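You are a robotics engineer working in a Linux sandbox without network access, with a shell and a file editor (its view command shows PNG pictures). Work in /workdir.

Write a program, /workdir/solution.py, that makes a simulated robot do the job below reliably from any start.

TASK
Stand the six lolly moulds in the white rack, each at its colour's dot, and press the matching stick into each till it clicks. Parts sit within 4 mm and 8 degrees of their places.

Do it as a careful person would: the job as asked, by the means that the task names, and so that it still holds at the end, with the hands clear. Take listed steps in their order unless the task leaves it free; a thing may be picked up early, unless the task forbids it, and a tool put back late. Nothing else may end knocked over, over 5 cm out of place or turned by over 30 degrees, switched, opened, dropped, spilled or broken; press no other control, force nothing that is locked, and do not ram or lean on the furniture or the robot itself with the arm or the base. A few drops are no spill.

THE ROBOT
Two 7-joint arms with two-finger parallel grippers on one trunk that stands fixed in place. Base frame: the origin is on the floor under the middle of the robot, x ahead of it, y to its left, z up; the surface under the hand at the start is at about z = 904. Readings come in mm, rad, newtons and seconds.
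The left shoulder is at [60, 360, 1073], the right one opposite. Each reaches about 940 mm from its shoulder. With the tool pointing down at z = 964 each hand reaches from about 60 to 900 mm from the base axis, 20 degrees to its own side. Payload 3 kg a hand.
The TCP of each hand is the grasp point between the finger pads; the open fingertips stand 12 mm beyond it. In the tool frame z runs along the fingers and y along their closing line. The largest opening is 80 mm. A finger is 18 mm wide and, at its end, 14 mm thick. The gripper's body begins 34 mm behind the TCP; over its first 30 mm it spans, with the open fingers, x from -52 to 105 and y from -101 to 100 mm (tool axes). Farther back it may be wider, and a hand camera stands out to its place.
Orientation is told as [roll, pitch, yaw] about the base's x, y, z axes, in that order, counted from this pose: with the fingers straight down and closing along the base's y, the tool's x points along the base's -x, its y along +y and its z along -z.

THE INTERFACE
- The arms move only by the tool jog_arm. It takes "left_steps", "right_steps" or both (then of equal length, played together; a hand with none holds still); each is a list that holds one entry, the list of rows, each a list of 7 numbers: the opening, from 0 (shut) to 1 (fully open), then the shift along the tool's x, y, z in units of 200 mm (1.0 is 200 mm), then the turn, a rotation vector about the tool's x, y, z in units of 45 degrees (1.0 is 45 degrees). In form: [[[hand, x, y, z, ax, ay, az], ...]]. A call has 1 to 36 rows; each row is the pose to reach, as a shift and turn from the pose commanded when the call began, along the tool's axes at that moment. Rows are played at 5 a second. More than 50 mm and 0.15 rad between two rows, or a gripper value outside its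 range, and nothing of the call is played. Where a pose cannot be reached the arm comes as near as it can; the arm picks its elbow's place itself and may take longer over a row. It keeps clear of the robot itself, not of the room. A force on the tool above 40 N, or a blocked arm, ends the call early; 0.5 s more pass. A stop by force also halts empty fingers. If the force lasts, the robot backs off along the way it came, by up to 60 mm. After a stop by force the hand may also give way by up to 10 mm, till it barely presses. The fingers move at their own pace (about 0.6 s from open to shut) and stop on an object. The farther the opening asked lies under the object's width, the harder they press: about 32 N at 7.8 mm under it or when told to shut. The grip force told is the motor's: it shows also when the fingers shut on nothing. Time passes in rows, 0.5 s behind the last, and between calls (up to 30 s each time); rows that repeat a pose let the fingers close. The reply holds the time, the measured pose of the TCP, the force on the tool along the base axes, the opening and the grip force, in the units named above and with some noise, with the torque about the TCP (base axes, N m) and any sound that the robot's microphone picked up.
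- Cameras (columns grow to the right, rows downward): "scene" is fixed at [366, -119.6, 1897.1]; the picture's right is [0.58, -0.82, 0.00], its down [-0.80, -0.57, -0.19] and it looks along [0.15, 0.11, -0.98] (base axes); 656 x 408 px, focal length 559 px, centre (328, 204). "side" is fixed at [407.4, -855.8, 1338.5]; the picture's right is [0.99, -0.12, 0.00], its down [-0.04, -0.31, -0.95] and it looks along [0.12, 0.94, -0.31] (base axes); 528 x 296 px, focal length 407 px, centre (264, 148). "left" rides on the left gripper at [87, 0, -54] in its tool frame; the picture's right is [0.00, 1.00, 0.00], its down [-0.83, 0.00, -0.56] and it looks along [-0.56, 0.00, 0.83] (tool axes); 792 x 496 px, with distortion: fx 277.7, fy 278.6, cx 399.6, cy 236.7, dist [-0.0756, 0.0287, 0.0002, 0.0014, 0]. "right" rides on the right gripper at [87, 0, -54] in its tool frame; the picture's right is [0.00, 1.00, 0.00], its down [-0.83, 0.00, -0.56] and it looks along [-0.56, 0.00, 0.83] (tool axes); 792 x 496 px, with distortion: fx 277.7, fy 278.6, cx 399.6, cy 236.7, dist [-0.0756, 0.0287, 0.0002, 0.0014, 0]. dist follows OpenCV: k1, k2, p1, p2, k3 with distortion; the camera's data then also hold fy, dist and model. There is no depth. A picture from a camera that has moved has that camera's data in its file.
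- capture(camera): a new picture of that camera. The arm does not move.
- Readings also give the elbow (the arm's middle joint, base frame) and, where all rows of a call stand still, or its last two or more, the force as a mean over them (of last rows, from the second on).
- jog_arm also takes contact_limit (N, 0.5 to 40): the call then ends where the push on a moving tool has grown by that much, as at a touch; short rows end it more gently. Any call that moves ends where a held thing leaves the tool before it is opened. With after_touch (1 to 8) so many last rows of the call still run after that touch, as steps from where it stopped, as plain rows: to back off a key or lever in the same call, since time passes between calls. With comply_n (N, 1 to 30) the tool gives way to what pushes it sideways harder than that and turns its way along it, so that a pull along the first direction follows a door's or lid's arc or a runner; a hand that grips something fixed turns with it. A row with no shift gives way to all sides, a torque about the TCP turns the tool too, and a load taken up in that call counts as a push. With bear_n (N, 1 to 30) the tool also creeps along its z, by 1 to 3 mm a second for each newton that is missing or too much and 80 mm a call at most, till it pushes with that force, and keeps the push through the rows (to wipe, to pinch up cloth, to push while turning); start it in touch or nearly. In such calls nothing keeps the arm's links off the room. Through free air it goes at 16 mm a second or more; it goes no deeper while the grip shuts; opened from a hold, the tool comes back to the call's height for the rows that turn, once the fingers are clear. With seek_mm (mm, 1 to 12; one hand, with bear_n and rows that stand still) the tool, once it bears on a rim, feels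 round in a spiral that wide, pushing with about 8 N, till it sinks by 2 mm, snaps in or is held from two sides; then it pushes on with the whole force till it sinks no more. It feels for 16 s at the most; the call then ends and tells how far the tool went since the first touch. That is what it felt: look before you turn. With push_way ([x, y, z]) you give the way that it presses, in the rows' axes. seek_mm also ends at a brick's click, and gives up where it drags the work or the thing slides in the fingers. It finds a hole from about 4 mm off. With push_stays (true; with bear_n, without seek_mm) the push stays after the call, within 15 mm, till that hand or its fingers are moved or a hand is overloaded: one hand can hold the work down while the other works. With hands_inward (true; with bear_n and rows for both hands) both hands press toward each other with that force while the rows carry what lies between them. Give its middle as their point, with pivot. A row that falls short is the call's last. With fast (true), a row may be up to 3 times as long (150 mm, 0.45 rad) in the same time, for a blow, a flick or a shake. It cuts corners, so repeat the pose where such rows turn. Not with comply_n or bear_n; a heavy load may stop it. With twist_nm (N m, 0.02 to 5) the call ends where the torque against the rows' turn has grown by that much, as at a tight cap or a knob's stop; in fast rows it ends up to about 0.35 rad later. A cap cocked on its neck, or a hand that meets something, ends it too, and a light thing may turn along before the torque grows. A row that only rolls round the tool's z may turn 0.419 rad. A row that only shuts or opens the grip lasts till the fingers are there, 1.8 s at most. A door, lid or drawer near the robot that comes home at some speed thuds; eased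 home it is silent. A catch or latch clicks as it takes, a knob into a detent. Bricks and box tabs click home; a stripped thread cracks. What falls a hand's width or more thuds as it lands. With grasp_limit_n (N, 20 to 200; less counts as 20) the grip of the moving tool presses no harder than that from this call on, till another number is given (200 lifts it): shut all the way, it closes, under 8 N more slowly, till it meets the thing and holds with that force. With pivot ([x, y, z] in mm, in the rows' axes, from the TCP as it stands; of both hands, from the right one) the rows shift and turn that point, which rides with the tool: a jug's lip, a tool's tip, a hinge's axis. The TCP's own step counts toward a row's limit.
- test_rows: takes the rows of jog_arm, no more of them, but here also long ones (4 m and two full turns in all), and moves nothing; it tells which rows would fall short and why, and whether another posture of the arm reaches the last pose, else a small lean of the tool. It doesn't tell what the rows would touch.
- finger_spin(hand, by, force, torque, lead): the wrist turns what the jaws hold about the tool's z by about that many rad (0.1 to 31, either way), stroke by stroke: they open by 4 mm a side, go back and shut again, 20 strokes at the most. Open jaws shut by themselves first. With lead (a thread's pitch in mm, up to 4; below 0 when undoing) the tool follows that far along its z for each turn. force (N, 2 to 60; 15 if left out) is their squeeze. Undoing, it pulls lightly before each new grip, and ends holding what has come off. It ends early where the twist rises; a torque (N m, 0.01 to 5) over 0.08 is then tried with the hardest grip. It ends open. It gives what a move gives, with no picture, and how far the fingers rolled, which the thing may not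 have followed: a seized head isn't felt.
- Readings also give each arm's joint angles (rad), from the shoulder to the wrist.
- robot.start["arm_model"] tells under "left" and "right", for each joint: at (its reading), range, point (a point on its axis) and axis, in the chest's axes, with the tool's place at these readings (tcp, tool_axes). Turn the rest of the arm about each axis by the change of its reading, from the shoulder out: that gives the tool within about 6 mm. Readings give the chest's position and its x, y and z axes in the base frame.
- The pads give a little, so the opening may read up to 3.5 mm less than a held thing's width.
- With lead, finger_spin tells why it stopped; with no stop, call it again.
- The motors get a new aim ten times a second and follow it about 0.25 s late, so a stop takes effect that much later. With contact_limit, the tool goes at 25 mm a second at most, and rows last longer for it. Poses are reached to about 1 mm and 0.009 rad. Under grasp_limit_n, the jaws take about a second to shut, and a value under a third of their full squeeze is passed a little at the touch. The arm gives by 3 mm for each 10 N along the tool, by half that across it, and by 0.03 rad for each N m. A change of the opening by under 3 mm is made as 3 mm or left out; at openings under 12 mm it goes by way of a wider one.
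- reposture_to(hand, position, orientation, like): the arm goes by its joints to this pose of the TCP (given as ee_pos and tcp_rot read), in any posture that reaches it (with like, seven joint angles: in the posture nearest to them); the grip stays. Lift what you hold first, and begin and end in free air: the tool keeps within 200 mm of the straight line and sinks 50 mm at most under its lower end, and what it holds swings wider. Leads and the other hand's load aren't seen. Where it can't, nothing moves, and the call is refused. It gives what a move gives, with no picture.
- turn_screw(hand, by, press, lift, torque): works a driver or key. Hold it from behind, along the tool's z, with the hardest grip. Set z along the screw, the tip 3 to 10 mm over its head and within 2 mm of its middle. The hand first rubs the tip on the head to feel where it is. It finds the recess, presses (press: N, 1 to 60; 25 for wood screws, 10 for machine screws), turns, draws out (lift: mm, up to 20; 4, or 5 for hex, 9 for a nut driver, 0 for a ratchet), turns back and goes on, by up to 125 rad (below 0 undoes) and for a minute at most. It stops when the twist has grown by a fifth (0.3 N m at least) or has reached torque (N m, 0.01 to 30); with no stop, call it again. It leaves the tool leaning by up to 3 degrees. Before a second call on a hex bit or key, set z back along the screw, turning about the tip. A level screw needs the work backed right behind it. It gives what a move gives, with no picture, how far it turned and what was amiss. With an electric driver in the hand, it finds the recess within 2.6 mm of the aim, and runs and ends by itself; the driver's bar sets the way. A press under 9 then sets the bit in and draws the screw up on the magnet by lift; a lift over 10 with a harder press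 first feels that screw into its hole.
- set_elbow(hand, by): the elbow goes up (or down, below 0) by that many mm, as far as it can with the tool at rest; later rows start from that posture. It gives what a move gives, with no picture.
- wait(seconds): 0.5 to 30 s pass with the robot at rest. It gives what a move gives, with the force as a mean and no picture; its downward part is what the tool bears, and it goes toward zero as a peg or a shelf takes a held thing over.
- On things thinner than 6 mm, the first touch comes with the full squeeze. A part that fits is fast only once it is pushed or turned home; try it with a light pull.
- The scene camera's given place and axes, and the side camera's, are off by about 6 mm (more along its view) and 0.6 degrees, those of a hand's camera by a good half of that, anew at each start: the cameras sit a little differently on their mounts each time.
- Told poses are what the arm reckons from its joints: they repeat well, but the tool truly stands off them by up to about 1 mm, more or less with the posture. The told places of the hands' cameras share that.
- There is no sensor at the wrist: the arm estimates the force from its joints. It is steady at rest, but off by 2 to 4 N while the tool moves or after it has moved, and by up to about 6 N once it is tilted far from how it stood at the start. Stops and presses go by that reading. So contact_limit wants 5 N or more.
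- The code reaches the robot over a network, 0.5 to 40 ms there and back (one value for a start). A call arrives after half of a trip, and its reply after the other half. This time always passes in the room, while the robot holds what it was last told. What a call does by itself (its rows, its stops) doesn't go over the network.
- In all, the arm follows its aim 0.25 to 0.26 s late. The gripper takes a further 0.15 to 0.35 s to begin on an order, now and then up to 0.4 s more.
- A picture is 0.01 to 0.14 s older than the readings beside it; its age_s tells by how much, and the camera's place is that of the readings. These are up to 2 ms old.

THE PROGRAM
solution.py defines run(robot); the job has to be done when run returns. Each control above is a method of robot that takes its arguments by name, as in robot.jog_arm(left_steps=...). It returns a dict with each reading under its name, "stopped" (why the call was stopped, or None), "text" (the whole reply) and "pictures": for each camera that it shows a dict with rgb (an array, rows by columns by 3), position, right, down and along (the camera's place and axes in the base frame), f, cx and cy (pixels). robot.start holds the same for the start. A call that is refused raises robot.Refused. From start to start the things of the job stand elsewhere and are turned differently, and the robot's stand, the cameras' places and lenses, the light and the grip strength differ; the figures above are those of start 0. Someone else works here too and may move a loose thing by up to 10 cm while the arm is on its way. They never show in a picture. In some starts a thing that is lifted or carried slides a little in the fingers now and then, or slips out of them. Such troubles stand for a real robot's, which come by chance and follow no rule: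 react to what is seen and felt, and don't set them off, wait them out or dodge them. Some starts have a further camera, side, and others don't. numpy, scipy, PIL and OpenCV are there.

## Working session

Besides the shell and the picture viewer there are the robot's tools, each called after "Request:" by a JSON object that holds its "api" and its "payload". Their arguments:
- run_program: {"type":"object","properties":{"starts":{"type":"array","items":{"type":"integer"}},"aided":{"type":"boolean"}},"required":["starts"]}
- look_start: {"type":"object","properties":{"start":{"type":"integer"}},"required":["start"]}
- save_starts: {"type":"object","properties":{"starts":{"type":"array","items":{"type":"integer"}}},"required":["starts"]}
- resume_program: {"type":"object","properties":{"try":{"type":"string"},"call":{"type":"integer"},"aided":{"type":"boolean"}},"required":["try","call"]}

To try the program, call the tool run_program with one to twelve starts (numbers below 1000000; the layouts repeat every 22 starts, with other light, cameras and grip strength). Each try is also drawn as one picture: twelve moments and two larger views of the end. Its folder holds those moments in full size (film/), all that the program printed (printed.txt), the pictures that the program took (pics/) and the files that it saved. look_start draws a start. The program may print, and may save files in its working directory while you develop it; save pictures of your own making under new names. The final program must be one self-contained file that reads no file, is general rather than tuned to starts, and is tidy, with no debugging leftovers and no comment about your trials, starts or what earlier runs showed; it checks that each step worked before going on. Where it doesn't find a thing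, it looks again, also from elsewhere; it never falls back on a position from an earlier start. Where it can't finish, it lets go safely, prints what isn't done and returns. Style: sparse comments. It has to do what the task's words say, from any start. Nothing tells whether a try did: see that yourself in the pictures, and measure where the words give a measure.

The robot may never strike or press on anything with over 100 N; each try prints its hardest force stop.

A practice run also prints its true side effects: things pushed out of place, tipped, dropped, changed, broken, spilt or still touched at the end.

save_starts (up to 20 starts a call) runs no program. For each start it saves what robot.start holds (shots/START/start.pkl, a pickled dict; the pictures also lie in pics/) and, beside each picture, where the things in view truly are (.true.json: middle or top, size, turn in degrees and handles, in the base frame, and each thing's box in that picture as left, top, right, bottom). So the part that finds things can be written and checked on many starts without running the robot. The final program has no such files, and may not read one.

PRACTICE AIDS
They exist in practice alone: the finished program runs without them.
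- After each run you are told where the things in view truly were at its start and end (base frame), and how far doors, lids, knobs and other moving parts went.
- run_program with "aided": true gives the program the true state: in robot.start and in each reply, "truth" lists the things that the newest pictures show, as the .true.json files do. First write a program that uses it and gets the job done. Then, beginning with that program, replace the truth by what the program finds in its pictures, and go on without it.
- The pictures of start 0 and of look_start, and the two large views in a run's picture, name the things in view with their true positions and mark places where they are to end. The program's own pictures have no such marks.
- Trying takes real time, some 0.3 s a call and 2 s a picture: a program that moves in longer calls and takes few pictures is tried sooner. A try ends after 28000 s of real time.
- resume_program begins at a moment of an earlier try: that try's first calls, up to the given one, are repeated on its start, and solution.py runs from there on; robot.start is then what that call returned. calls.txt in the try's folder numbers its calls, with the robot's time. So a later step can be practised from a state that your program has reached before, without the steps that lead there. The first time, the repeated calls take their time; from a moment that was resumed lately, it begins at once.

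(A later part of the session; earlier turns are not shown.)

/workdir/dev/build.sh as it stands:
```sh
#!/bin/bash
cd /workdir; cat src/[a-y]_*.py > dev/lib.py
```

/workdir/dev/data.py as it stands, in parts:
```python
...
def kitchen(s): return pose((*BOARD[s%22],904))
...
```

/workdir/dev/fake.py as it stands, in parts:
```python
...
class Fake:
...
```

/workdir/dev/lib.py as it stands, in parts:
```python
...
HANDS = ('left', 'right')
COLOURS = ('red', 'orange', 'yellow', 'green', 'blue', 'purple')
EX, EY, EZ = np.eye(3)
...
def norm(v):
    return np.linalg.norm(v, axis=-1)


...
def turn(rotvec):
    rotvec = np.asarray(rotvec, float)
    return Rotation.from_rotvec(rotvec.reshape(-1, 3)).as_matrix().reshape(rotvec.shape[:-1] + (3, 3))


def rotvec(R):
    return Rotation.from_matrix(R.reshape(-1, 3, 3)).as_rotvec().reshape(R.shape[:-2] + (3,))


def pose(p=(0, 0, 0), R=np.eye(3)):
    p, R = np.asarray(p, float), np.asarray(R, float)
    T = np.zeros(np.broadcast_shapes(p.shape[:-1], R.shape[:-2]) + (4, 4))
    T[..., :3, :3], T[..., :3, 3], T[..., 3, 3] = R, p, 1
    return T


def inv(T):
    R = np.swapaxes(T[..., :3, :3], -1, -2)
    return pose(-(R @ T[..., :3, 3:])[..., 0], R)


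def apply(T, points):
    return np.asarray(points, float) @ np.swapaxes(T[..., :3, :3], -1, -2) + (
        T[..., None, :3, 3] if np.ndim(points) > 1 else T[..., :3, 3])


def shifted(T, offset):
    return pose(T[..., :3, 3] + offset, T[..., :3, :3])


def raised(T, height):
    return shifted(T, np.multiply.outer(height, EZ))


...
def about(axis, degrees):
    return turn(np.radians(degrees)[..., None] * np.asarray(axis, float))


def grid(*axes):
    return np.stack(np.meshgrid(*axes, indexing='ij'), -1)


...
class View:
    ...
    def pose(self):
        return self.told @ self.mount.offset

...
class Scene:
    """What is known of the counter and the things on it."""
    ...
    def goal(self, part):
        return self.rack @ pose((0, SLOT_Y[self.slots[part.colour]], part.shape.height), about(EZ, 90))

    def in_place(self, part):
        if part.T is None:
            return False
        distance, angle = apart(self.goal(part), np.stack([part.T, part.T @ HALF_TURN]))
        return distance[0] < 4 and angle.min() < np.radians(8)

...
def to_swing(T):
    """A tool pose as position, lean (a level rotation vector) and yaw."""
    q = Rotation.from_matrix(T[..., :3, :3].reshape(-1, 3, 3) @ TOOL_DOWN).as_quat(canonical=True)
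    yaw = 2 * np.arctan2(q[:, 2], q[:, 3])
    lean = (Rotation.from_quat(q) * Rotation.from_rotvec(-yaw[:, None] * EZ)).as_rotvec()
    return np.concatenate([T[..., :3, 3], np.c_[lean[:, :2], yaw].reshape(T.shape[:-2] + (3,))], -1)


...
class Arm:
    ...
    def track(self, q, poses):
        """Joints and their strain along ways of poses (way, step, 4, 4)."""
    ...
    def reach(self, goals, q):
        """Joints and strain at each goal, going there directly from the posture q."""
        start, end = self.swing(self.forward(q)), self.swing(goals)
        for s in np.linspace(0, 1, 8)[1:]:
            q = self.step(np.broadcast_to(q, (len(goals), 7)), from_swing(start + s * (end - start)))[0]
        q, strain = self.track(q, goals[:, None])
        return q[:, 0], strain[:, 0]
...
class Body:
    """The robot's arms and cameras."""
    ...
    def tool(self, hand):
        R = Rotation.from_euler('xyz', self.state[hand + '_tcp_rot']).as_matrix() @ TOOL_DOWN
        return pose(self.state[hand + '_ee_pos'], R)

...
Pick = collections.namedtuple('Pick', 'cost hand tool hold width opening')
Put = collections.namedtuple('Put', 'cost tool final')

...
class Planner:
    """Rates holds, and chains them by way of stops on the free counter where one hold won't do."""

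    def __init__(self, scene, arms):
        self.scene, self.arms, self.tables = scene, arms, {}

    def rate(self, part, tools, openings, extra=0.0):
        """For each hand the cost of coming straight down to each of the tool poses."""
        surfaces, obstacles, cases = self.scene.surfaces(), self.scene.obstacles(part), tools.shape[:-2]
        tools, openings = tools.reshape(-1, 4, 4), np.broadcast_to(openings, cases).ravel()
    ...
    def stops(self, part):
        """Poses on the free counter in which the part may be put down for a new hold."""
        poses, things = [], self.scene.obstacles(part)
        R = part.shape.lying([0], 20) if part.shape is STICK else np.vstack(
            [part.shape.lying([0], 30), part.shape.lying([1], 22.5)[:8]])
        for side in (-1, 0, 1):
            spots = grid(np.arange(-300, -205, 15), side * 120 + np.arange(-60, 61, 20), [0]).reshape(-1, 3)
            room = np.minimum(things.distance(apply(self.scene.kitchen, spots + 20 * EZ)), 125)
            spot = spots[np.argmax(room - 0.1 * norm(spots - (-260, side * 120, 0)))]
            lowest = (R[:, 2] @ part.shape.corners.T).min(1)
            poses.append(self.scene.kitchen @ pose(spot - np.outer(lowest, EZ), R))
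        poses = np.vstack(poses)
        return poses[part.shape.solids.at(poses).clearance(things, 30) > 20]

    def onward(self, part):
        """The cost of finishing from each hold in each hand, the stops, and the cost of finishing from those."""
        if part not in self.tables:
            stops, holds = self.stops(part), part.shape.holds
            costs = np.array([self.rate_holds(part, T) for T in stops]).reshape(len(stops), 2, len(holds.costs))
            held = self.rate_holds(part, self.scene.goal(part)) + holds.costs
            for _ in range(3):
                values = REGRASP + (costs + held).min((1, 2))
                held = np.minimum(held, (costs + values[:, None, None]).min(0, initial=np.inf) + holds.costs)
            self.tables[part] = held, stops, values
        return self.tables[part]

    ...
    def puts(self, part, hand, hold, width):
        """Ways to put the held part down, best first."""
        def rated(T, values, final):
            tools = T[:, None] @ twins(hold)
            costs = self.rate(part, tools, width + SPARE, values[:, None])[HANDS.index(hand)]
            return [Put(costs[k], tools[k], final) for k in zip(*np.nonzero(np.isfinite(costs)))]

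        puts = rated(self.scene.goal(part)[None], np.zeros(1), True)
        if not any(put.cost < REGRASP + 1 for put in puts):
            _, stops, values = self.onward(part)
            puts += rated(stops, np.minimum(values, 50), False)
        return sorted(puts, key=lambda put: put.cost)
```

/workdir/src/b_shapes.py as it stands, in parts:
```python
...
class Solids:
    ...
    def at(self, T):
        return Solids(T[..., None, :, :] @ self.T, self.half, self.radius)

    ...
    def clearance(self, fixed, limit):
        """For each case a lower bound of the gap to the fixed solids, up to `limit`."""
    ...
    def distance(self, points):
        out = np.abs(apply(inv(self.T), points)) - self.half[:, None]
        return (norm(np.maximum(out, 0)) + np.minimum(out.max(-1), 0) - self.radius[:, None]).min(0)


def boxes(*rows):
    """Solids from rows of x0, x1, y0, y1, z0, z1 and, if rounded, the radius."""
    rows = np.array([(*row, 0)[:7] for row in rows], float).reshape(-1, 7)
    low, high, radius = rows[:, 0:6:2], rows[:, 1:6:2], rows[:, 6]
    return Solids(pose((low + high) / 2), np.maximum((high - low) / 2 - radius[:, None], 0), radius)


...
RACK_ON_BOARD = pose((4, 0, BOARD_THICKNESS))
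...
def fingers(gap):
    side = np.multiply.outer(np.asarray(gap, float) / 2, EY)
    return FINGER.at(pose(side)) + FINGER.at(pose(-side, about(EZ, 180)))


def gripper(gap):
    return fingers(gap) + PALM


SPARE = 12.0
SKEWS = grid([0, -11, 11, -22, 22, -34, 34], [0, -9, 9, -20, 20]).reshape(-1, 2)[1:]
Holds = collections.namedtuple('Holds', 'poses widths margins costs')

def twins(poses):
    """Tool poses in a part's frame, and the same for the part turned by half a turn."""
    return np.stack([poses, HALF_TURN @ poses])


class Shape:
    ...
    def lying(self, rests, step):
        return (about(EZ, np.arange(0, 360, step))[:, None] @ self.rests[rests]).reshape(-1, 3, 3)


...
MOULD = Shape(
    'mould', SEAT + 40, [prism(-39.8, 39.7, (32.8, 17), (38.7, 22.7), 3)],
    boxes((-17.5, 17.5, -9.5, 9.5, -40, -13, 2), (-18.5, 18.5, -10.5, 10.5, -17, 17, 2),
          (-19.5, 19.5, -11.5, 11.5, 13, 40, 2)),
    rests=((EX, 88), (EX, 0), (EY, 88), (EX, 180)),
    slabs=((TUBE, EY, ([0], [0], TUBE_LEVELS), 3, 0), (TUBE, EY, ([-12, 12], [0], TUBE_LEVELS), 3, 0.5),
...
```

View /workdir/v/a.png

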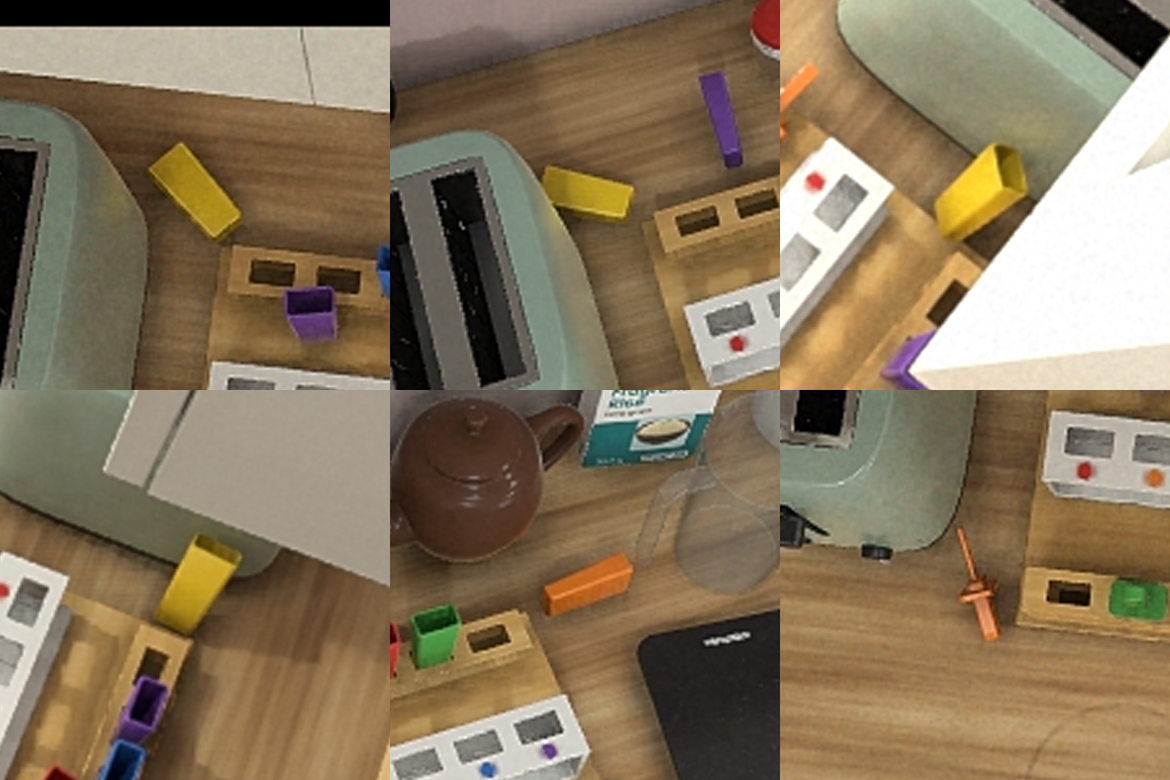

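```bash
cd /workdir; python3 - <<'E'
s=open('src/b_shapes.py').read()
s=s.replace("SKEWS = grid([0, -11, 11, -22, 22, -34, 34], [0, -9, 9, -20, 20]).reshape(-1, 2)[1:]\n","")
open('src/b_shapes.py','w').write(s)
E
cat > src/f_plan.py <<'E'
# ---------------------------------------------------------------- planning

REGRASP = 3.0
Pick = collections.namedtuple('Pick', 'cost hand tool slant hold width opening')
Put = collections.namedtuple('Put', 'cost tool final')


def crowding(room, least, ample):
    return np.where(room < least, np.inf, (1 - room / ample) ** 2)


def withdrawn(tool, height, slant=0.0):
    """The tool lifted by this height; with a slant it also backs off along its axis after the first 14 mm."""
    back = -tool[..., :3, 2] * (1, 1, 0) / np.maximum(-tool[..., 2, 2, None], 0.7)
    return shifted(raised(tool, height), slant * np.maximum(np.asarray(height) - 14, 0)[..., None] * back)


def clear_height(tool, slant, carried, world):
    """The least height above the tool pose at which the hand and its load are well clear."""
    heights = np.arange(35, 150, 6)
    return heights[np.argmax(carried.at(withdrawn(tool, heights, slant)).clearance(world, 18) - 0.06 * heights)]


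class Planner:
    """Rates holds, and chains them by way of stops on the free counter where one hold won't do."""

    def __init__(self, scene, arms, random):
        self.scene, self.arms, self.random, self.tables = scene, arms, random, {}

    def rate(self, part, tools, openings, extra=0.0, slant=0.0):
        """For each hand the cost of coming down to each of the tool poses."""
        surfaces, obstacles, cases = self.scene.surfaces(), self.scene.obstacles(part), tools.shape[:-2]
        tools, openings = tools.reshape(-1, 4, 4), np.broadcast_to(openings, cases).ravel()
        tilt = np.arccos(np.clip(-tools[:, 2, 2], -1, 1))
        costs = np.broadcast_to(extra, (2,) + cases).reshape(2, -1) + np.where(tilt < 1.4, tilt ** 2, np.inf)
        live = np.flatnonzero(np.isfinite(costs.min(0)))
        costs[:, live] += crowding(gripper(openings[live]).at(tools[live]).clearance(surfaces, 4), 0.5, 4)
        room = np.full(len(tools), 12.0)
        for height in (0, 14, 32, 55, 80):
            live = np.flatnonzero(np.isfinite(costs.min(0)) & (room >= 1.5))
            lifted = withdrawn(tools[live], height, slant)
            room[live] = np.minimum(room[live], gripper(openings[live]).at(lifted).clearance(obstacles, 12))
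            if slant and height > 14:
                load = part.solids().at(lifted @ inv(tools[live]))
                room[live] = np.minimum(room[live], load.clearance(obstacles, 8) + 4)
        costs += 8 * crowding(room, 1.5, 12)
        for row, arm in zip(costs, self.arms.values()):
            live, others = np.split(np.argsort(row), [min(np.isfinite(row).sum(), 1500)])
            row[others] = np.inf
            if len(live):
                way = withdrawn(tools[live, None], np.array([70, 14, 0]), slant)
                joints, strain = arm.track(arm.reach(way[:, 0], arm.rest)[0], way)
                free = arm.solids(joints[:, :2]).clearance(surfaces + obstacles, 25).min(1)
                row[live] += 2 * strain.max(1) + 3 * crowding(free, 3, 25)
        return costs.reshape((2,) + cases)

    def rate_holds(self, part, T):
        holds = part.shape.holds
        return self.rate(part, T @ twins(holds.poses), holds.widths + SPARE).min(1)

    def stops(self, part):
        """Poses on the free counter in which the part may be put down for a new hold."""
        poses, things = [], self.scene.obstacles(part)
        R = part.shape.lying([0, 1, 2] if part.shape is MOULD else [0, 2], 30)
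        for side in (-1, 0, 1):
            spots = grid(np.arange(-300, -205, 15), side * 120 + np.arange(-60, 61, 20), [0]).reshape(-1, 3)
            room = np.minimum(things.distance(apply(self.scene.kitchen, spots + 20 * EZ)), 125)
            spot = spots[np.argmax(room - 0.1 * norm(spots - (-260, side * 120, 0)))]
            lowest = (R[:, 2] @ part.shape.corners.T).min(1)
            poses.append(self.scene.kitchen @ pose(spot - np.outer(lowest, EZ), about(EZ, 10 * side) @ R))
        poses = np.vstack(poses)
        return poses[part.shape.solids.at(poses).clearance(things, 30) > 20]

    def onward(self, part):
        """The cost of finishing from each hold in each hand, the stops, and the cost of finishing from those."""
        if part not in self.tables:
            stops, holds = self.stops(part), part.shape.holds
            costs = np.array([self.rate_holds(part, T) for T in stops]).reshape(len(stops), 2, len(holds.costs))
            held = self.rate_holds(part, self.scene.goal(part)) + holds.costs
            for _ in range(3):
                values = REGRASP + (costs + held).min((1, 2))
                held = np.minimum(held, (costs + values[:, None, None]).min(0, initial=np.inf) + holds.costs)
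            self.tables[part] = held, stops, values
        return self.tables[part]

    def options(self, part, held, skews):
        """Picks with the fingers turned off the holds by the skews; as they close they turn the part."""
        holds, slant = part.shape.holds, float(part.T[2, 2] < 0.97)
        tools = twins(holds.poses) @ pose(R=turn(skews))
        skews = np.broadcast_to(np.abs(skews[..., ::2]), tools.shape[:3] + (2,))
        openings = np.minimum(holds.widths / np.cos(skews).prod(-1) + 18 * np.tan(skews).sum(-1) + SPARE, 80)
        costs = self.rate(part, part.T @ tools, openings, held[:, None, None] + 10 * norm(skews), slant)
        order = np.argsort(costs, None)[:min(np.isfinite(costs).sum(), 1000)]
        hand, *case = np.unravel_index(order, costs.shape)
        tools, openings, twin, k = tools[tuple(case)], openings[tuple(case)], case[1], case[2]
        free = gripper(openings).at(tools).clearance(part.shape.solids, 4) > holds.margins[k] - 0.5
        return [Pick(costs.flat[order[i]], HANDS[hand[i]], part.T @ tools[i], slant, twins(holds.poses[k[i]])[twin[i]],
                     holds.widths[k[i]], openings[i]) for i in np.flatnonzero(free)[:40]]

    def picks(self, part, effort):
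        """Ways to take the part, best first; with more effort also by way of stops, and with skewed fingers."""
        holds = part.shape.holds
        held = self.onward(part)[0] if effort else self.rate_holds(part, self.scene.goal(part)) + holds.costs
        picks = self.options(part, held, np.zeros((1, 1, 1, 3)))
        for _ in range(effort):
            if min((pick.cost for pick in picks), default=np.inf) < held.min() + 5:
                break
            skews = self.random.triangular(-1, 0, 1, (30, 2, len(holds.costs), 3)) * (0.6, 0.15, 0.85)
            picks += self.options(part, held, skews)
        return sorted(picks, key=lambda pick: pick.cost)

    def puts(self, part, hand, hold, width, to_goal):
        """Ways to put the held part down, best first."""
        def rated(T, values, final):
            tools = T[:, None] @ twins(hold)
            costs = self.rate(part, tools, width + SPARE, values[:, None])[HANDS.index(hand)]
            return [Put(costs[k], tools[k], final) for k in zip(*np.nonzero(np.isfinite(costs)))]

        puts = rated(self.scene.goal(part)[None], np.zeros(1), True) if to_goal else []
        if not any(put.cost < REGRASP + 1 for put in puts):
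            _, stops, values = self.onward(part)
            puts += rated(stops, np.minimum(values, 50), False)
        return sorted(puts, key=lambda put: put.cost)

    def threatened(self, part, pick):
        """Whether a part that is not yet in the rack will stand in the way of this pick once it is."""
        later = [other for other in self.scene.parts if other.colour != part.colour and not self.scene.in_place(other)]
        solids = sum((other.shape.solids.at(self.scene.goal(other)) for other in later), boxes())
        return gripper(pick.opening).at(withdrawn(pick.tool, np.array([0, 20, 40]), pick.slant)).clearance(solids, 8).min() < 6


E
cat > dev/t_plan.py <<'E'
import sys; sys.path.insert(0,'/workdir/dev')
from data import *
np.set_printoptions(linewidth=200,suppress=True,precision=1)
POSES=pickle.load(open('/workdir/dev/poses.pkl','rb'))
def scene(s):
    sc=Scene(kitchen(s)@RACK_ON_BOARD); sc.slots=np.arange(6)[::-1]
    for p in sc.parts: p.T=POSES[s,p.shape.name,COLOURS[p.colour]].copy()
    return sc
def desc(T): 
    s=to_swing(T); return 'tilt %.0f yaw %.0f'%(np.degrees(norm(s[3:5])),np.degrees(s[5]))
if __name__=='__main__':
  for s in map(int,sys.argv[1:]):
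    b=Body(fake.Fake(s)); sc0=scene(s)
    for i,p0 in enumerate(sc0.parts):
        if p0.T[2,2]>.99: continue
        out=[]
        for mode in ('empty','full'):
            sc=scene(s); p=sc.parts[i]
            for q in sc.parts:
                if q is p: continue
                easy=q.T[2,2]>.99
                if mode=='empty' and easy and q.shape is p.shape: q.T=None
                if mode=='full' and (easy and q.shape is p.shape or q.shape is MOULD): q.T=sc.goal(q)
            P=Planner(sc,b.arms,b.random); o=P.picks(p,4)
            if not o: out.append('STUCK'); continue
            k=o[0]; ex=k.cost-P.onward(p)[0].min()
            sk=np.degrees(rotvec((inv(p.T@k.hold)@k.tool)[:3,:3]))[[2,0]].round()
            cl=gripper(k.opening).at(k.tool).clearance(sc.obstacles(p),12)
            out.append('%.0f %s %s %s w%.0f %s cl %.0f'%(ex,k.hand[0],desc(k.tool),k.hold[:3,3].round().astype(int),k.width,sk.astype(int) if sk.any() else '',cl) if ex>8 else '%.0f'%ex)
        if any(len(x)>2 for x in out): print(s,p.name,' | '.join(out),flush=True)
E
bash dev/build.sh; export OMP_NUM_THREADS=1; timeout 575 python3 dev/t_plan.py 0 1 2 3 4 5 6 7 8 9 10 > /tmp/f1.txt 2>&1 &  timeout 575 python3 dev/t_plan.py 11 12 14 15 16 17 18 19 20 21 > /tmp/f2.txt 2>&1; wait; cat /tmp/f1.txt /tmp/f2.txt
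```

```text
0 yellow mould 5 | 8 l tilt 14 yaw -166 [  0   8 -28] w39  cl 12
0 red stick 13 l tilt 11 yaw -165 [ 0 22  5] w4 [-1 -4] cl 10 | 14 r tilt 9 yaw 8 [ 0 22  5] w4 [6 8] cl 9
0 orange stick 14 r tilt 14 yaw 90 [  0   3 -36] w11 [ 1 -1] cl 2 | 15 l tilt 20 yaw -3 [ 0 22  5] w4 [ 4 -7] cl 4
1 orange mould 8 | 11 r tilt 4 yaw -95 [0 8 5] w39 [4 1] cl 6
1 yellow mould STUCK | STUCK
1 orange stick 11 r tilt 20 yaw 97 [28 -6  5] w4 [14  0] cl 10 | 18 r tilt 74 yaw 137 [24 18  5] w4 [-17  34] cl 12
2 red stick 13 r tilt 19 yaw 4 [-12  22   5] w4  cl 9 | 16 r tilt 8 yaw -4 [ 0 22  5] w4 [ 9 -6] cl 9
2 orange stick 14 r tilt 5 yaw 53 [ 0 22  5] w4 [  3 -10] cl 4 | 15 r tilt 15 yaw 55 [ 0 22  5] w4 [1 0] cl 2
2 green stick 9 r tilt 12 yaw -4 [ 0 20  5] w4  cl 12 | 9 l tilt 12 yaw -4 [ 0 20  5] w4  cl 9
4 orange mould 6 | 9 r tilt 16 yaw 112 [  0   8 -28] w39 [2 0] cl 10
4 yellow mould 6 | 9 l tilt 14 yaw -162 [  0   8 -28] w39  cl 9
4 red stick 13 r tilt 17 yaw -12 [12 20  5] w4 [-3 -3] cl 11 | 16 l tilt 12 yaw 1 [ 0 22  5] w4 [-17   3] cl 8
5 orange mould 10 r tilt 23 yaw 71 [12  0  5] w23 [24 -1] cl 10 | 11 r tilt 19 yaw -103 [ 12   0 -12] w23 [ 18 -16] cl 9
5 yellow mould STUCK | STUCK
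5 red stick 12 r tilt 13 yaw -2 [ 0 20  5] w4  cl 12 | 13 r tilt 14 yaw -3 [ 0 20  5] w4 [2 0] cl 8
5 orange stick 8 r tilt 18 yaw -142 [  0   3 -36] w11  cl 10 | 9 r tilt 18 yaw -142 [  0   3 -36] w11  cl 10
6 orange stick 13 l tilt 12 yaw 30 [-12  20   5] w4 [-2 -1] cl 3 | 14 l tilt 13 yaw -152 [-12  20   5] w4  cl 2
6 green stick 12 l tilt 5 yaw 8 [ 0 22  5] w4 [ 5 -8] cl 6 | 13 l tilt 5 yaw 15 [ 0 22  5] w4 [-2 -8] cl 5
7 yellow mould 10 r tilt 27 yaw 101 [12  0  5] w23 [13 23] cl 10 | 15 r tilt 37 yaw 90 [ 0  0 30] w23 [19 25] cl 7
7 orange stick 13 r tilt 3 yaw 83 [  0   3 -22] w11  cl 3 | 15 r tilt 2 yaw 88 [  0   3 -22] w11 [-4  0] cl 2
7 yellow stick 8 | 8 r tilt 10 yaw 58 [ 0  7 22] w18 [-5 -1] cl 10
7 green stick 9 r tilt 14 yaw -7 [12 22  5] w4 [-1  0] cl 10 | 11 l tilt 13 yaw 0 [ 0 20  5] w4 [-8  0] cl 9
8 orange stick 13 r tilt 25 yaw 46 [12 22  5] w4 [-15   7] cl 7 | 13 l tilt 20 yaw 41 [12 22  5] w4 [-11   3] cl 6
9 orange mould 13 r tilt 13 yaw 75 [0 8 5] w39 [33 -6] cl 7 | 15 r tilt 2 yaw 76 [  0   8 -12] w39 [33  0] cl 7
9 red stick 12 l tilt 12 yaw -13 [12 20  5] w4  cl 9 | 14 l tilt 9 yaw -9 [ 0 22  5] w4 [-4  3] cl 7
9 orange stick 11 l tilt 5 yaw 49 [ 0 22  5] w4 [4 7] cl 7 | 15 r tilt 10 yaw 21 [-12  22   5] w4 [31 12] cl 7
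10 orange stick 10 r tilt 39 yaw -166 [  0   3 -36] w11 [ 3 -4] cl 8 | 11 r tilt 50 yaw -166 [  0   3 -36] w11 [ 4 -1] cl 10
11 yellow mould STUCK | 19 r tilt 27 yaw -147 [  0   8 -12] w39 [-34  10] cl 3
11 purple mould 5 | 8 r tilt 18 yaw -166 [  0   8 -28] w39  cl 11
12 orange mould 9 r tilt 16 yaw -99 [ 12   0 -12] w23 [ 12 -10] cl 9 | 10 r tilt 22 yaw -91 [ 12   0 -12] w23 [  5 -17] cl 9
12 orange stick 8 | 15 r tilt 39 yaw 142 [  0   0 -38] w3  cl 12
12 yellow stick 4 | 13 l tilt 55 yaw -171 [24 18  5] w4 [0 5] cl 12
14 green stick 9 l tilt 16 yaw 4 [-12  22   5] w4  cl 10 | 12 l tilt 5 yaw 7 [ 0 22  5] w4 [-2 -7] cl 7
15 orange stick 10 r tilt 7 yaw -14 [ 0 22  5] w4 [-1 -7] cl 9 | 13 r tilt 12 yaw -2 [12 22  5] w4 [-10  -8] cl 7
16 yellow mould 7 | 9 l tilt 23 yaw 85 [12  0  5] w23 [ 6 -8] cl 9
16 purple mould 5 | 8 l tilt 15 yaw -176 [  0   8 -28] w39  cl 12
16 red stick 14 r tilt 12 yaw 13 [ 0 20  5] w4  cl 6 | 14 r tilt 12 yaw 13 [ 0 20  5] w4  cl 6
16 blue stick 10 r tilt 13 yaw 6 [ 0 20  5] w4 [7 0] cl 9 | 11 r tilt 8 yaw 14 [ 0 22  5] w4 [-2  7] cl 8
17 yellow mould 15 l tilt 2 yaw 157 [  0   8 -12] w39 [32 -4] cl 7 | 18 l tilt 2 yaw 156 [  0   8 -12] w39 [33  0] cl 6
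17 orange stick STUCK | STUCK
18 red stick 14 l tilt 14 yaw 6 [-12  22   5] w4 [10 -6] cl 11 | 15 l tilt 4 yaw 11 [ 0 22  5] w4 [ 7 -9] cl 7
19 orange mould 11 r tilt 5 yaw -97 [  0   8 -12] w39 [29  0] cl 10 | 14 r tilt 3 yaw -98 [  0   8 -12] w39 [29  5] cl 8
19 yellow mould 11 r tilt 63 yaw -100 [ 0  8 21] w39 [ 2 -3] cl 5 | 18 r tilt 39 yaw 78 [ 0  8 21] w39 [ 1 13] cl 2
19 yellow stick 8 | 9 r tilt 15 yaw 0 [  0   3 -36] w11  cl 12
19 green stick 9 r tilt 6 yaw -5 [-12  22   5] w4 [-2 -5] cl 10 | 11 r tilt 4 yaw -7 [ 0 22  5] w4 [ 1 -8] cl 9
20 orange mould 8 | 11 r tilt 21 yaw 68 [0 8 5] w39 [12  2] cl 9
20 yellow stick 6 | 11 l tilt 40 yaw -13 [ 24 -18   5] w4  cl 12
20 purple stick 9 l tilt 11 yaw 171 [12 22  5] w4 [-2 -3] cl 9 | 12 r tilt 8 yaw 2 [ 0 22  5] w4 [-15   5] cl 9
21 orange mould 7 | 10 r tilt 5 yaw -91 [  0   8 -12] w39 [6 4] cl 10
21 orange stick 7 | 11 r tilt 37 yaw 42 [24 18  5] w4  cl 12
21 yellow stick 4 | 11 l tilt 78 yaw 86 [  0  -3 -36] w11  cl 12
```

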